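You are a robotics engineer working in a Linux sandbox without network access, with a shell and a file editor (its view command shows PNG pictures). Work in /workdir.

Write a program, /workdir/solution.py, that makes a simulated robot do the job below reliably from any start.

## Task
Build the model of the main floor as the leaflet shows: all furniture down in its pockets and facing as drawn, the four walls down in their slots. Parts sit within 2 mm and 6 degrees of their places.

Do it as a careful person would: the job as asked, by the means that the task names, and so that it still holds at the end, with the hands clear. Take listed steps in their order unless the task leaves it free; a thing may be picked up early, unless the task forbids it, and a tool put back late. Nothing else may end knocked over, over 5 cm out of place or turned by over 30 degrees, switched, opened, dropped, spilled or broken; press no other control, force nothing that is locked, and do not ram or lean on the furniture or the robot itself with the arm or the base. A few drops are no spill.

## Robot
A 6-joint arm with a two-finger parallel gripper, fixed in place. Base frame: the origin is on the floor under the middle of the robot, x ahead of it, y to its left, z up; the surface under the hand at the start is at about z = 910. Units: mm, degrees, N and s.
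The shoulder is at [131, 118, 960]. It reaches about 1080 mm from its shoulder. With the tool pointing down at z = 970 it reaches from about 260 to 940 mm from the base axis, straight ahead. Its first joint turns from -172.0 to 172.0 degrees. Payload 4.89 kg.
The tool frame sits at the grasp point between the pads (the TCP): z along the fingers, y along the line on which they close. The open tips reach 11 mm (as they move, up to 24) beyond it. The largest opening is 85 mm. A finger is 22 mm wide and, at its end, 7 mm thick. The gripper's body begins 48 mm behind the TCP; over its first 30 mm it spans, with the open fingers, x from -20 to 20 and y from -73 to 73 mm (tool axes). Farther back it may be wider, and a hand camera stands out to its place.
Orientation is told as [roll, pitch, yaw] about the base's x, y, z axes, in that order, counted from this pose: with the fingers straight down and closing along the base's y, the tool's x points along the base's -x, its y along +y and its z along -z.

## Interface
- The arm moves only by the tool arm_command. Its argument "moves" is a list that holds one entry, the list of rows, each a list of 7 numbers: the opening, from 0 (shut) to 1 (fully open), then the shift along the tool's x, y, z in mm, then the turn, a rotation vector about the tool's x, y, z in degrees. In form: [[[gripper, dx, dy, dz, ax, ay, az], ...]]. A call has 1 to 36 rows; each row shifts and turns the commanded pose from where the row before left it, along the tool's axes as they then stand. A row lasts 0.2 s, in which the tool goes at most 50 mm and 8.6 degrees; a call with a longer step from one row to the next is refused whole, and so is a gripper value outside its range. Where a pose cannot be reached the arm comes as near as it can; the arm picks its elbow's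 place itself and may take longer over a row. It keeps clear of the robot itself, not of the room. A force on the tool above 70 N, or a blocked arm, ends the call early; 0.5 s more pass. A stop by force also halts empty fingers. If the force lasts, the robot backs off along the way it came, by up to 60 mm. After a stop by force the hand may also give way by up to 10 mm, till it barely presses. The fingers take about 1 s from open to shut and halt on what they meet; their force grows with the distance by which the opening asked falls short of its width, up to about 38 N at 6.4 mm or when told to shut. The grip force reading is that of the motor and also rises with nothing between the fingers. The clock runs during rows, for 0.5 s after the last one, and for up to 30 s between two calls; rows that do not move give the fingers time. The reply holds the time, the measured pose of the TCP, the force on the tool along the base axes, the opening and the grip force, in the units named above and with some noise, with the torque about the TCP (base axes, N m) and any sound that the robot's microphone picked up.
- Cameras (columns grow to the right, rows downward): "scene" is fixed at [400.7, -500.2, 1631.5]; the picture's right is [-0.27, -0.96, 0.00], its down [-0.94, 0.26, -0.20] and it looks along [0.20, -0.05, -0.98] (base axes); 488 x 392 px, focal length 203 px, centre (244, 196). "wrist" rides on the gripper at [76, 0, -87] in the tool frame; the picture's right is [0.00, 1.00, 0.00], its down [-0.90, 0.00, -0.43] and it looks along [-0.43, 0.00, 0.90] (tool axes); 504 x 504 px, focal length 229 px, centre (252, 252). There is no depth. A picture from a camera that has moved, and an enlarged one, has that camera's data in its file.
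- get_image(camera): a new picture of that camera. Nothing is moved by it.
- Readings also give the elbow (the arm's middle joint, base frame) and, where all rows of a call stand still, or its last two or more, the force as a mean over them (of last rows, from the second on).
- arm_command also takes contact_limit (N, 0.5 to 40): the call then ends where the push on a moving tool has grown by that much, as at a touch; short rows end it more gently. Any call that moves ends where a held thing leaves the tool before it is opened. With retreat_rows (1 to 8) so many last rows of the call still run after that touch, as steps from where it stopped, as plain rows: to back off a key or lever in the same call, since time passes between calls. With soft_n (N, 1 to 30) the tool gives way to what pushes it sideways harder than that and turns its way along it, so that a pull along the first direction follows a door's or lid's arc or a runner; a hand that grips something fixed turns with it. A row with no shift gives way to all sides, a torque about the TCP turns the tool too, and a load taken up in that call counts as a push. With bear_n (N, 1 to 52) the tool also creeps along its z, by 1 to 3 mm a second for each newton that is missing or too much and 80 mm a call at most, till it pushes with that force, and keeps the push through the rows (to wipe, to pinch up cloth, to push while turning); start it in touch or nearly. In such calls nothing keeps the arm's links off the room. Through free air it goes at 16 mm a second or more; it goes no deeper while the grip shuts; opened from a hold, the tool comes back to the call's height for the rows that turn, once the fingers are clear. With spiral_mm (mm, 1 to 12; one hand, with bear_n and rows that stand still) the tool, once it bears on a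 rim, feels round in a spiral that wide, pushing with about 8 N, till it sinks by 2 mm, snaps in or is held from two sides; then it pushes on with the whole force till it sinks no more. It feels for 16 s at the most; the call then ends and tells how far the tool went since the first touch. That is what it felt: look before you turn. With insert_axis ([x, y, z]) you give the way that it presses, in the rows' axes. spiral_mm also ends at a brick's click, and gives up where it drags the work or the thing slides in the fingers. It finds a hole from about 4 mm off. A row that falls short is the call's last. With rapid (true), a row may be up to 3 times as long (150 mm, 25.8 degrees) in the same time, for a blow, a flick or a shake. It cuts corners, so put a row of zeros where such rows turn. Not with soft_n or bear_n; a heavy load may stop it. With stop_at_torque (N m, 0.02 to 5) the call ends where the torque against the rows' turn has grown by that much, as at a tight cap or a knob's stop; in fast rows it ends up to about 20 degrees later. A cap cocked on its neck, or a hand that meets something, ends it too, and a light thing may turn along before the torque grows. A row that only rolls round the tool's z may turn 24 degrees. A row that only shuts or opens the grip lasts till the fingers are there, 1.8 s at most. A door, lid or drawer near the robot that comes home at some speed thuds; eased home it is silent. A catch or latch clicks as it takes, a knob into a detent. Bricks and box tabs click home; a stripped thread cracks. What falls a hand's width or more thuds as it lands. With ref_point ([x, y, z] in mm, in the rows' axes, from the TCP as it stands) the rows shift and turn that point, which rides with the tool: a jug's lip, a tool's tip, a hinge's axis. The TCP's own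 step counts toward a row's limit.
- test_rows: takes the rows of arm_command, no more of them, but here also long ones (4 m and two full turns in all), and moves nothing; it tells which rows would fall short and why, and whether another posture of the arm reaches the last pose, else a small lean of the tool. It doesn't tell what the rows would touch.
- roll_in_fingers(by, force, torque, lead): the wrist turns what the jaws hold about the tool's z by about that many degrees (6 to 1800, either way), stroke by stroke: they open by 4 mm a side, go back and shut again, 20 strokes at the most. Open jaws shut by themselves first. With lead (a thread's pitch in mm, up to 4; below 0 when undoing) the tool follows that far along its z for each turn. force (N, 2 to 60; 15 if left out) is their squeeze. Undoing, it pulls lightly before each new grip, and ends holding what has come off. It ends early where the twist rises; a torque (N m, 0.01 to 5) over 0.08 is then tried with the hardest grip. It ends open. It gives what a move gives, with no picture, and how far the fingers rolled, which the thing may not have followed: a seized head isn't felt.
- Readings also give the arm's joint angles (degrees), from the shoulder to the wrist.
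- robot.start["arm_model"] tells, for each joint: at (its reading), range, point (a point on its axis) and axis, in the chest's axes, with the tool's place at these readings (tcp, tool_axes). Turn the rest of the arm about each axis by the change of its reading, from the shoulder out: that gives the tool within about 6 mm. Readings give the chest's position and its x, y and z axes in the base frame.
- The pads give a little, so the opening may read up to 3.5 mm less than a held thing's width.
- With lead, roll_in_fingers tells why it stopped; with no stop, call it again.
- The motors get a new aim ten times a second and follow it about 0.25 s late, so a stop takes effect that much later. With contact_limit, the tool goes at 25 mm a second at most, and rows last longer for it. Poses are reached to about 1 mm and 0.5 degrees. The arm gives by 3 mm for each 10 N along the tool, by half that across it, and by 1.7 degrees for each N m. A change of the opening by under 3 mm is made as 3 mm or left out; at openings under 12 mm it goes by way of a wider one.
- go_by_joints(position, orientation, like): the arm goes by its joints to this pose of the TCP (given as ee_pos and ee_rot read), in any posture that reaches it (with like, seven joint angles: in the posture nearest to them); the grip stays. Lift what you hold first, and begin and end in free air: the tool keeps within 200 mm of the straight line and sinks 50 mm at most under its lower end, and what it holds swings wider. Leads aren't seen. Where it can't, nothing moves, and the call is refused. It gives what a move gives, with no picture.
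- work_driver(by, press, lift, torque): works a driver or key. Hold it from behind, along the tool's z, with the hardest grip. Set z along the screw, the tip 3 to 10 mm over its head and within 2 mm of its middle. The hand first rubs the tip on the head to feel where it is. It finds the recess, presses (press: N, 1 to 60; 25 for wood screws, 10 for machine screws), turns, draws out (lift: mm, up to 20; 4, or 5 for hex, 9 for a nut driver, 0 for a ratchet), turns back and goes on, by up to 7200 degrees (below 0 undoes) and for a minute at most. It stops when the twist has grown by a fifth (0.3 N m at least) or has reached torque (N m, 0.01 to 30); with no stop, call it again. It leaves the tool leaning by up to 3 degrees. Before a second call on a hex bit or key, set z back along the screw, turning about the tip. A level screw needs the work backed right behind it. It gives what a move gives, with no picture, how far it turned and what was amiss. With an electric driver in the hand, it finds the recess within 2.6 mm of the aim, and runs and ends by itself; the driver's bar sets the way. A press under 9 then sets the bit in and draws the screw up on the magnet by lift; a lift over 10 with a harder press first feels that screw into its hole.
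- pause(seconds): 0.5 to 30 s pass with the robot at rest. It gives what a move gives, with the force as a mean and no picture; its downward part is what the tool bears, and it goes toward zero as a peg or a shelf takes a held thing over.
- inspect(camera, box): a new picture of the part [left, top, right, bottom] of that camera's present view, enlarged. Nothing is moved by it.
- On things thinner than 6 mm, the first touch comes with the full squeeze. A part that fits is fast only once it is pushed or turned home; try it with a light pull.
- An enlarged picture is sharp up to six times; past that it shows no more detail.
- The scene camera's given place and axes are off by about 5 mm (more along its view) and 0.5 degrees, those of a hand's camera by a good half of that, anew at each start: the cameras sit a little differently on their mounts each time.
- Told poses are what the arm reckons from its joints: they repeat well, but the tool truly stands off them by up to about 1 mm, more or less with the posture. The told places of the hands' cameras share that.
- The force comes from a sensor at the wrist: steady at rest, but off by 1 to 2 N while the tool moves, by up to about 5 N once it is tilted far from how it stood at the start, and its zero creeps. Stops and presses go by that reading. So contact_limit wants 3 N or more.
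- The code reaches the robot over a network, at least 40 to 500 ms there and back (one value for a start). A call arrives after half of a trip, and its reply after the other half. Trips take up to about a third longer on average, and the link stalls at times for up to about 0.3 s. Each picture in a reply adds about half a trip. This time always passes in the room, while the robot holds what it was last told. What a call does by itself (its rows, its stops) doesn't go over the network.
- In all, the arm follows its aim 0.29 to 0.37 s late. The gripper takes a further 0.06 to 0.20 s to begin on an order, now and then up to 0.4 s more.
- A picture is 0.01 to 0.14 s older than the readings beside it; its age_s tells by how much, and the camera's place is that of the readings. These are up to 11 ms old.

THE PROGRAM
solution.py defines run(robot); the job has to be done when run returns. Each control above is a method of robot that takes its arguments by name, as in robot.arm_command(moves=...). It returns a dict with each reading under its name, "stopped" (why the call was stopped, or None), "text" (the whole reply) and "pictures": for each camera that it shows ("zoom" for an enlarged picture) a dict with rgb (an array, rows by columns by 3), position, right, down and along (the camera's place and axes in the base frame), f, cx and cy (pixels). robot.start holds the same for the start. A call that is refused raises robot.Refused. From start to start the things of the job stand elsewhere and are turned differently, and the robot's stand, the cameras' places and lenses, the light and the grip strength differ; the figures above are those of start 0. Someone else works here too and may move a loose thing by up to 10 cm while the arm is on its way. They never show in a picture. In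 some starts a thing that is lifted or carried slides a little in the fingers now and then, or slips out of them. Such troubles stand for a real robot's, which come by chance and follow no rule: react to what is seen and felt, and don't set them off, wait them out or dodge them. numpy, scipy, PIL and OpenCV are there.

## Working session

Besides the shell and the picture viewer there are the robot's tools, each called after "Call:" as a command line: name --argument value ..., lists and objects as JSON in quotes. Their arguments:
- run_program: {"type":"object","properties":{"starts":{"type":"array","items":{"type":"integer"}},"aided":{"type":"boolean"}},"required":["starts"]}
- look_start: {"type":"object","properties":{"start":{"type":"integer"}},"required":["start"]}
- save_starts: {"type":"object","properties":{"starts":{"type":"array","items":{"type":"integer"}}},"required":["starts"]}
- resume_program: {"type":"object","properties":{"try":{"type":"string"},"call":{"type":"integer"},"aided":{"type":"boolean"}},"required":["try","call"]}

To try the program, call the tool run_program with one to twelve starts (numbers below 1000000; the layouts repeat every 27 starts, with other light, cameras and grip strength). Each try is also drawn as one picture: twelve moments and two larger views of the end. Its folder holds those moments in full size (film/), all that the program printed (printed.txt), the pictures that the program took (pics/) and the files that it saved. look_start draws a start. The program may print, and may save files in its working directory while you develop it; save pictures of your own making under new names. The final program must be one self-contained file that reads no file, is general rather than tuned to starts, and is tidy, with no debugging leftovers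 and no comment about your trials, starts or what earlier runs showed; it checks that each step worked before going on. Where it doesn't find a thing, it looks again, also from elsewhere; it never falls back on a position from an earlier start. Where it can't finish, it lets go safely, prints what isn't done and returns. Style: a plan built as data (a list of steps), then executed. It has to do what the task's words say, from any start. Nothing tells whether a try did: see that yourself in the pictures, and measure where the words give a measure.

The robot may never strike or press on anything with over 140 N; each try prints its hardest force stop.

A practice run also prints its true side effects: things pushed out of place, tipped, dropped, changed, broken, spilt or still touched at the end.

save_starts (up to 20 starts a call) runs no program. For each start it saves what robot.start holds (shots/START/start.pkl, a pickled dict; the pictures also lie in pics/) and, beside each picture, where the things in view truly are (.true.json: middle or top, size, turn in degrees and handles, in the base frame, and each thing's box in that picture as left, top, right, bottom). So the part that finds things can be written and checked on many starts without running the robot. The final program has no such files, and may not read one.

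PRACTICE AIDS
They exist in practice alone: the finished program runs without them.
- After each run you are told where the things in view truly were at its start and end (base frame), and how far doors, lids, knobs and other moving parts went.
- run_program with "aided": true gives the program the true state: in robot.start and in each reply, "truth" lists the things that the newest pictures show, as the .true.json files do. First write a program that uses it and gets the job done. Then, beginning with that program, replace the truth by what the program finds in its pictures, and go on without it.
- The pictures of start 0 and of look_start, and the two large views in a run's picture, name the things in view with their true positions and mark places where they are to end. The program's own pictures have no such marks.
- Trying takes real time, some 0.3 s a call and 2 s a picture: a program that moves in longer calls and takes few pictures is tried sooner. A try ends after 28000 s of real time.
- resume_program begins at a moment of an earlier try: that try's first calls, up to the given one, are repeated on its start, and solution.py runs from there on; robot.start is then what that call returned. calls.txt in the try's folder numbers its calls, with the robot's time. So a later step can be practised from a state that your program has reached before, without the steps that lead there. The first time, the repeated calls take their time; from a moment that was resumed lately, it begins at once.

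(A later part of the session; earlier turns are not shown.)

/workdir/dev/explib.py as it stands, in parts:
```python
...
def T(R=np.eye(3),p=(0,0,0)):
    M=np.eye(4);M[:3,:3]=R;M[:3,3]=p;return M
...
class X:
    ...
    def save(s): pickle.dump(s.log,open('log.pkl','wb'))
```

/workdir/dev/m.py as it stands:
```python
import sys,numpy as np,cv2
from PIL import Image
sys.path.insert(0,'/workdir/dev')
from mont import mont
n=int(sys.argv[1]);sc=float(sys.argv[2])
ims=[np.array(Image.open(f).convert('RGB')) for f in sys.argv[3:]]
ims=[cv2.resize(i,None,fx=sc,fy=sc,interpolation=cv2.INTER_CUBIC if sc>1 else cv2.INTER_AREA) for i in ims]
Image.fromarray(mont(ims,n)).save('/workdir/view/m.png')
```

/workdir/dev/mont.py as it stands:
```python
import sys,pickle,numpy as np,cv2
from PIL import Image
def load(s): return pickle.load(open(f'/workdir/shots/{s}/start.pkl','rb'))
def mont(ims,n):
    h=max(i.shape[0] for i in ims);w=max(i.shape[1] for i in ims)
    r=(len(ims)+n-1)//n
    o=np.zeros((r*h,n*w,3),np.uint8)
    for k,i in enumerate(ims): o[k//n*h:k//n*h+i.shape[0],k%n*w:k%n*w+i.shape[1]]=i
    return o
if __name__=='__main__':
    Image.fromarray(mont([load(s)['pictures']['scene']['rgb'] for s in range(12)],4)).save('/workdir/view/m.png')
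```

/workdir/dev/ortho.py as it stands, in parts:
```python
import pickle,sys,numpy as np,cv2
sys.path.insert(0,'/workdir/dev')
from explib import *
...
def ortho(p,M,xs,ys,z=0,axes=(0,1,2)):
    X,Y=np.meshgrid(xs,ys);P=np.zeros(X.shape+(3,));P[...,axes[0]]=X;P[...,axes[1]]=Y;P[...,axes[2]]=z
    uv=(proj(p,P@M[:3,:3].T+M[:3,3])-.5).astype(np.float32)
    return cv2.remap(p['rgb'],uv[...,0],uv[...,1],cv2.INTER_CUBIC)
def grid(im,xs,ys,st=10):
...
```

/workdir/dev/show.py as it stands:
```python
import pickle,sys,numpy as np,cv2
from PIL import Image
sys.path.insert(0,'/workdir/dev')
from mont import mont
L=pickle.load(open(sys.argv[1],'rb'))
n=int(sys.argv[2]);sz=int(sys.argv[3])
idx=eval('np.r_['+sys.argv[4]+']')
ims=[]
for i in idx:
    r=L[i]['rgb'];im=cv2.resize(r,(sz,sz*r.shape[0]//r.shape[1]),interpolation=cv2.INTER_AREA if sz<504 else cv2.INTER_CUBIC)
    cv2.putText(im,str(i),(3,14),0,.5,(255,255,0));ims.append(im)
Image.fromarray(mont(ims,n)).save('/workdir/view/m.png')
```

Call:
run_program --starts '[3]' --aided true

```text
start 3: the program ran to its end; ended at 193 s after 105 calls; force stops 0; side effects: none; picture: runs/006_start3/film.png
truly, at the start (base frame, mm): model base middle [535.0, -25.0, 920.0], turned -124.0 degrees; model sink counter middle [655.0, 466.0, 935.0], turned -121.0 degrees; model range middle [404.0, 410.0, 935.0], turned -13.0 degrees; model fridge middle [954.0, -354.0, 947.0], turned 82.0 degrees; model island middle [788.0, 366.0, 931.0], turned 117.0 degrees; model dining table middle [676.0, 366.0, 928.0], turned -120.0 degrees; model chair middle [680.0, -435.0, 931.0], turned -159.0 degrees; model chair middle [511.0, 345.0, 931.0], turned -137.0 degrees; model chair middle [425.0, 294.0, 931.0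], turned -26.0 degrees; model sofa middle [773.0, -374.0, 929.0], turned 2.0 degrees; model coffee table middle [598.0, -426.0, 921.0], turned -55.0 degrees; model lamp table middle [658.0, -516.0, 933.0], turned -86.0 degrees; model mirror wall middle [793.0, -128.0, 977.0], turned -93.0 degrees; model cupboard wall middle [802.0, 85.0, 977.0], turned -83.0 degrees; model wide window wall middle [700.0, 264.0, 977.0], turned 18.0 degrees; model three window wall middle [588.0, -334.0, 977.0], turned 23.0 degrees
truly, at the end (base frame, mm): model base middle [535.0, -25.0, 920.0], turned -124.0 degrees; model sink counter middle [655.0, 466.0, 935.0], turned -121.0 degrees; model fridge middle [954.0, -354.0, 947.0], turned 82.0 degrees; model island middle [788.0, 366.0, 931.0], turned 117.0 degrees; model dining table middle [676.0, 366.0, 928.0], turned -120.0 degrees; model chair middle [680.0, -435.0, 931.0], turned -159.0 degrees; model sofa middle [773.0, -374.0, 929.0], turned 2.0 degrees; model coffee table middle [598.0, -426.0, 921.0], turned -55.0 degrees; model lamp table middle [658.0, -516.0, 933.0], turned -86.0 degrees; model mirror wall middle [793.0, -128.0, 977.0], turned -93.0 degrees; model cupboard wall middle [802.0, 85.0, 977.0], turned -83.0 degrees; model wide window wall middle [700.0, 264.0, 977.0], turned 18.0 degrees; model three window wall middle [588.0, -334.0, 977.0], turned 23.0 degrees; wall rest middle [588.0, -334.0, 920.0], turned 23.0 degrees
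skip model island 20
skip model island 110
no model dining table 20
skip model dining table 290
skip model chair 20
stopped stopped in row 18: the arm was blocked (upper arm on something outside); the commanded pose is now the measured one
no model chair 290
stopped stopped in row 3: the arm was blocked (upper arm on something outside); the commanded pose is now the measured one
stopped stopped in row 3: the arm was blocked (upper arm on something outside); the commanded pose is now the measured one
stopped stopped in row 3: the arm was blocked (upper arm on something outside); the commanded pose is now the measured one
no model coffee table 200
stopped stopped in row 3: the arm was blocked; the commanded pose is now the measured one
stopped stopped in row 3: the arm was blocked; the commanded pose is now the measured one
stopped stopped in row 2: the arm was blocked (upper arm on something outside); the commanded pose is now the measured one
no model lamp table 200
skip model lamp table 290
stopped stopped in row 2: the arm was blocked (upper arm on something outside); the commanded pose is now the measured one
stopped stopped in row 2: the arm was blocked; the commanded pose is now the measured one
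skip model mirror wall 270
skip model cupboard wall 270
85.2
26.0
0.0
```

```bash
cd /workdir; python3 - <<'E'
import pickle,numpy as np
L=pickle.load(open('runs/006_start3/log.pkl','rb'))
for i,p in enumerate(L): print(i,p['tag'],p['tool'][:3,3].round(),p['q'] if 14<i<34 else '')
E
python3 dev/m.py 4 1 runs/006_start3/film/0[3-9]*.png runs/006_start3/film/10*.png
```

```text
0 scene [ 463.  303. 1221.] 
1 base [ 548.  -25. 1200.] 
2 base [ 536.  -12. 1199.] 
3 base [ 534.  -38. 1199.] 
4 base [ 581.  -53. 1200.] 
5 base [ 566.   -6. 1152.] 
6 base [ 462.  -25. 1099.] 
7 base [ 425.  -25. 1100.] 
8 base [ 535. -136. 1099.] 
9 base [ 535.  -76. 1100.] 
10 model range [ 479.  419. 1086.] 
11 model range [ 237.  390. 1086.] 
12 model range [ 239.  389. 1086.] 
13 model range [ 575.  431. 1085.] 
14 model range [ 383.  581. 1085.] 
15 model island [ 657.  487. 1086.] [39.5, 37.8, 0.0, 55.1, 98.2, 124.7, 80.9]
16 model island [ 665.  236. 1084.] [-0.1, 7.4, 0.0, 104.0, 137.2, 65.0, -41.2]
17 model dining table [ 496.  398. 1085.] [39.7, 5.8, 0.0, 105.2, 135.3, 116.0, 44.0]
18 model dining table [ 645.  184. 1085.] [-8.9, 9.1, 0.0, 95.4, 105.2, 55.0, -88.7]
19 model chair [ 562. -300. 1085.] [-42.5, -0.7, 0.0, 114.5, 148.3, 93.7, 5.4]
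20 model chair [ 553. -534. 1086.] [-67.7, 32.6, 0.0, 58.6, 81.0, 60.2, -106.1]
21 model coffee table [ 555. -534. 1087.] [-67.4, 32.6, 0.0, 58.3, 80.9, 60.7, -103.9]
22 model coffee table [ 547. -516. 1086.] [-66.8, 27.7, 0.0, 66.2, 87.9, 62.3, -96.1]
23 model coffee table [ 544. -520. 1087.] [-67.3, 28.6, 0.0, 64.6, 86.1, 62.4, -99.0]
24 model coffee table [ 546. -518. 1087.] [-66.8, 28.6, 0.0, 64.3, 85.9, 63.0, -96.6]
25 model lamp table [ 549. -514. 1087.] [-66.3, 28.2, 0.0, 64.9, 86.8, 63.9, -94.3]
26 model lamp table [ 543. -522. 1086.] [-67.2, 28.3, 0.0, 65.1, 87.2, 62.9, -94.8]
27 model mirror wall [ 545. -522. 1087.] [-67.1, 28.4, 0.0, 64.7, 86.9, 62.9, -94.6]
28 model mirror wall [ 548. -519. 1087.] [-66.7, 28.3, 0.0, 65.1, 87.5, 63.0, -93.9]
29 model cupboard wall [ 878.   95. 1084.] [-2.8, 51.9, 0.0, 22.6, 74.4, 89.8, -9.8]
30 model cupboard wall [ 753.   79. 1085.] [-7.5, 13.2, 0.0, 98.8, 146.0, 81.9, -11.9]
31 model wide window wall [ 675.  336. 1084.] [17.7, 27.3, 0.0, 64.3, 91.9, 90.2, -90.7]
32 model wide window wall [ 716.  216. 1085.] [-4.1, 28.3, 0.0, 65.4, 79.2, 57.8, -116.3]
33 model wide window wall [ 685.  312. 1085.] [26.8, 32.8, 0.0, 60.6, 86.9, 124.4, 100.8]
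34 model three window wall [ 559. -263. 1084.] 
35 model three window wall [ 607. -380. 1085.] 
36 model three window wall [ 569. -288. 1084.] 
37 leaf [ 649.   49. 1250.] 
38 leaf [ 649.   49. 1250.] 
39 leaf [ 651. -150. 1250.] 
40 hand [ 400. -280. 1200.] 
41 fingers [ 400. -280. 1200.] 
42 hand [ 400. -280. 1200.] 
43 fingers [ 400. -280. 1200.] 
44 hand [ 400. -280. 1200.] 
45 fingers [ 400. -280. 1200.] 
46 hand [ 400. -280. 1200.] 
47 hand [ 400. -280. 1200.] 
48 hand [ 400. -280. 1200.] 
```

View /workdir/view/m.png

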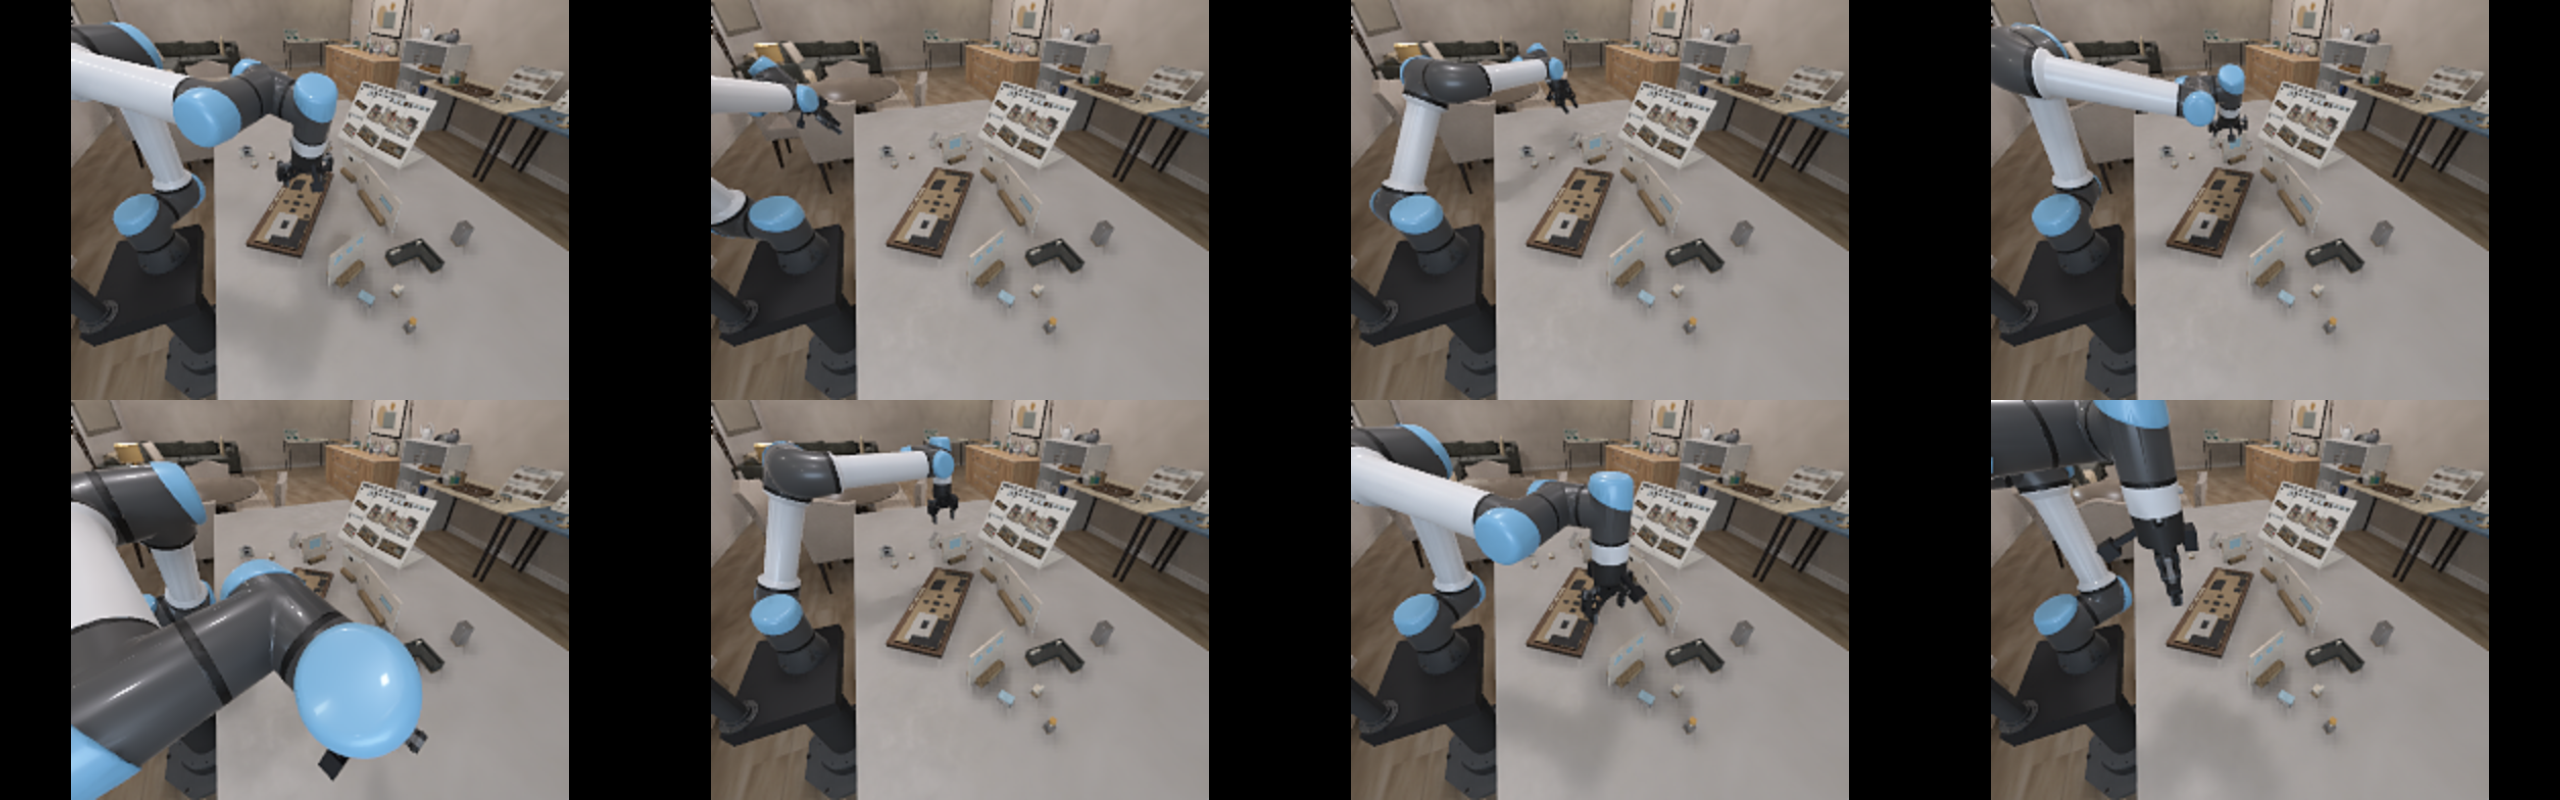

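```bash
cd /workdir; cat > dev/tedge.py <<'E'
import sys;sys.path.insert(0,'/workdir/dev')
from ortho import *
from mont import *
ims=[]
for s in [3,0,4,11,13,14,17,18,19,22,21,10]:
    p=load(s)['pictures']['scene']
    xs=np.arange(900,-1100,-4.);ys=np.arange(1400,-300,-4.)
    im=ortho(p,T(p=[0,0,910]),xs,ys,axes=(1,0,2))
    P=lambda x,y:(int((900-y)/4),int((1400-x)/4))
    for r in (180,230,895): cv2.circle(im,P(60,0),r//4,(255,0,0),1)
    cv2.putText(im,str(s),(5,20),0,.6,(255,255,0));ims.append(im)
Image.fromarray(mont(ims,4)).save('/workdir/view/m.png')
p=load(3)['pictures']['scene']
for y in (-400,-200,0,200):
    r=ortho(p,T(p=[0,0,910]),np.arange(200,300,2.),np.array([y*1.]))[0].mean(1);print(y,201+2*abs(np.diff(r)).argmax())
E
python3 dev/tedge.py
```

```text
-400 249
-200 247
0 247
200 245
```

View /workdir/view/m.png

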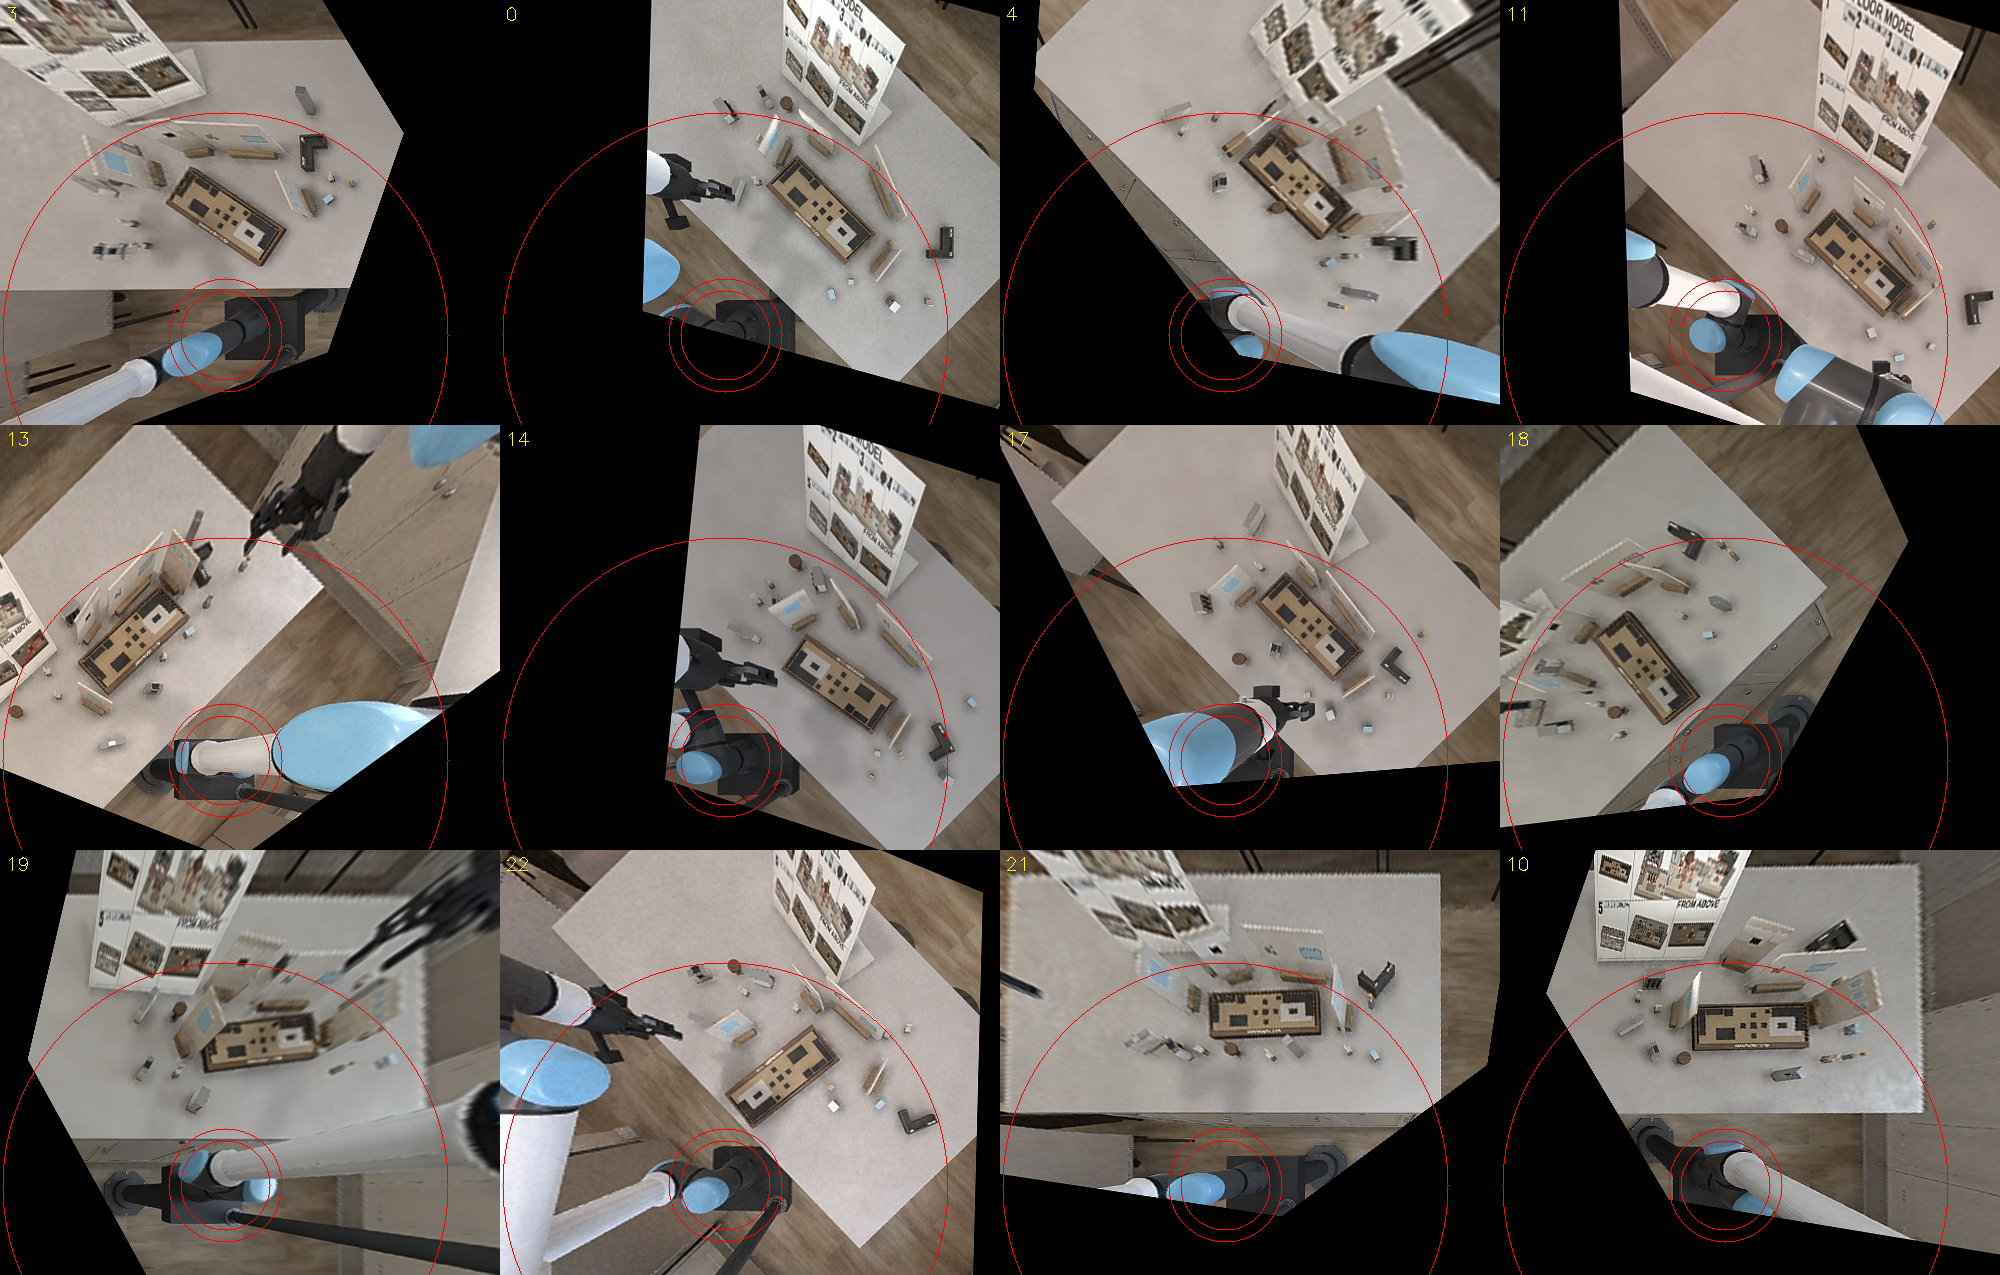

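```bash
cd /workdir; python3 dev/show.py runs/006_start3/log.pkl 6 330 10:11,12:20,29:37,38,40:46
```

```text
(no output)
```

View /workdir/view/m.png

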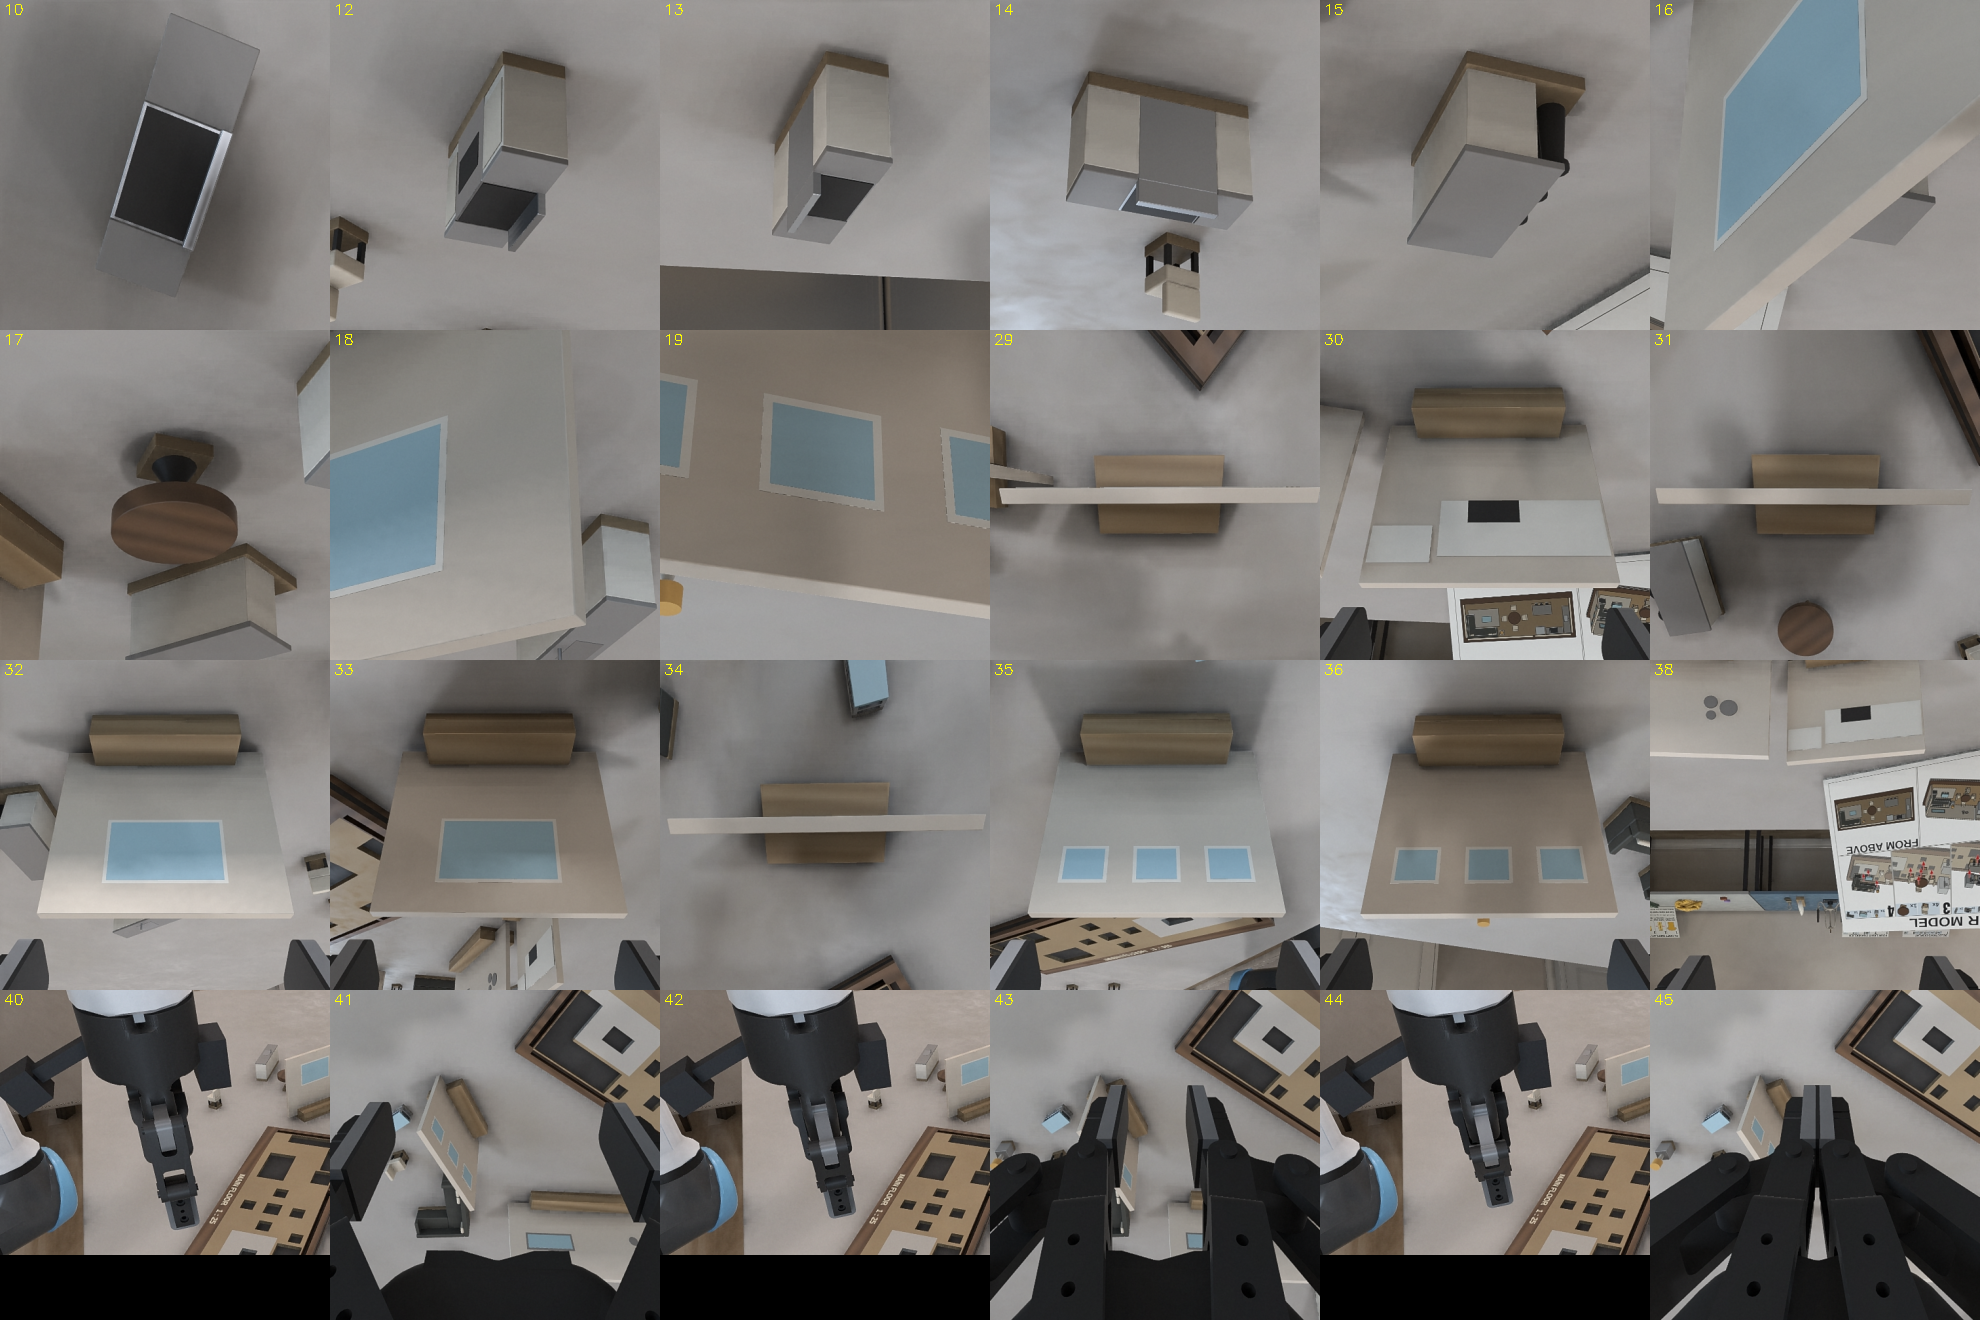

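```bash
cd /workdir; python3 - <<'E'
import sys;sys.path.insert(0,'/workdir/dev')
from ortho import *
from mont import *
L=pickle.load(open('runs/006_start3/log.pkl','rb'))
ims=[]
xs=np.arange(-120,120,.5);zs=np.arange(-170,40,.5)
for i,ax,off in [(44,(0,2,1),0),(46,(1,2,0),-15),(47,(1,2,0),-15),(48,(1,2,0),-15)]:
    p=L[i]
    im=ortho(p,p['tool'],xs,zs,off,ax)
    ims.append(grid((255*(im/255.)**.6).astype(np.uint8),xs,zs,20))
print(L[46]['tool'].round(2))
Image.fromarray(mont(ims,4)).save('view/m.png')
E
```

```text
[[-1.0000e-02 -1.0000e+00 -0.0000e+00  3.9990e+02]
 [-1.0000e+00  1.0000e-02 -0.0000e+00 -2.8000e+02]
 [ 0.0000e+00  0.0000e+00 -1.0000e+00  1.2003e+03]
 [ 0.0000e+00  0.0000e+00  0.0000e+00  1.0000e+00]]
```

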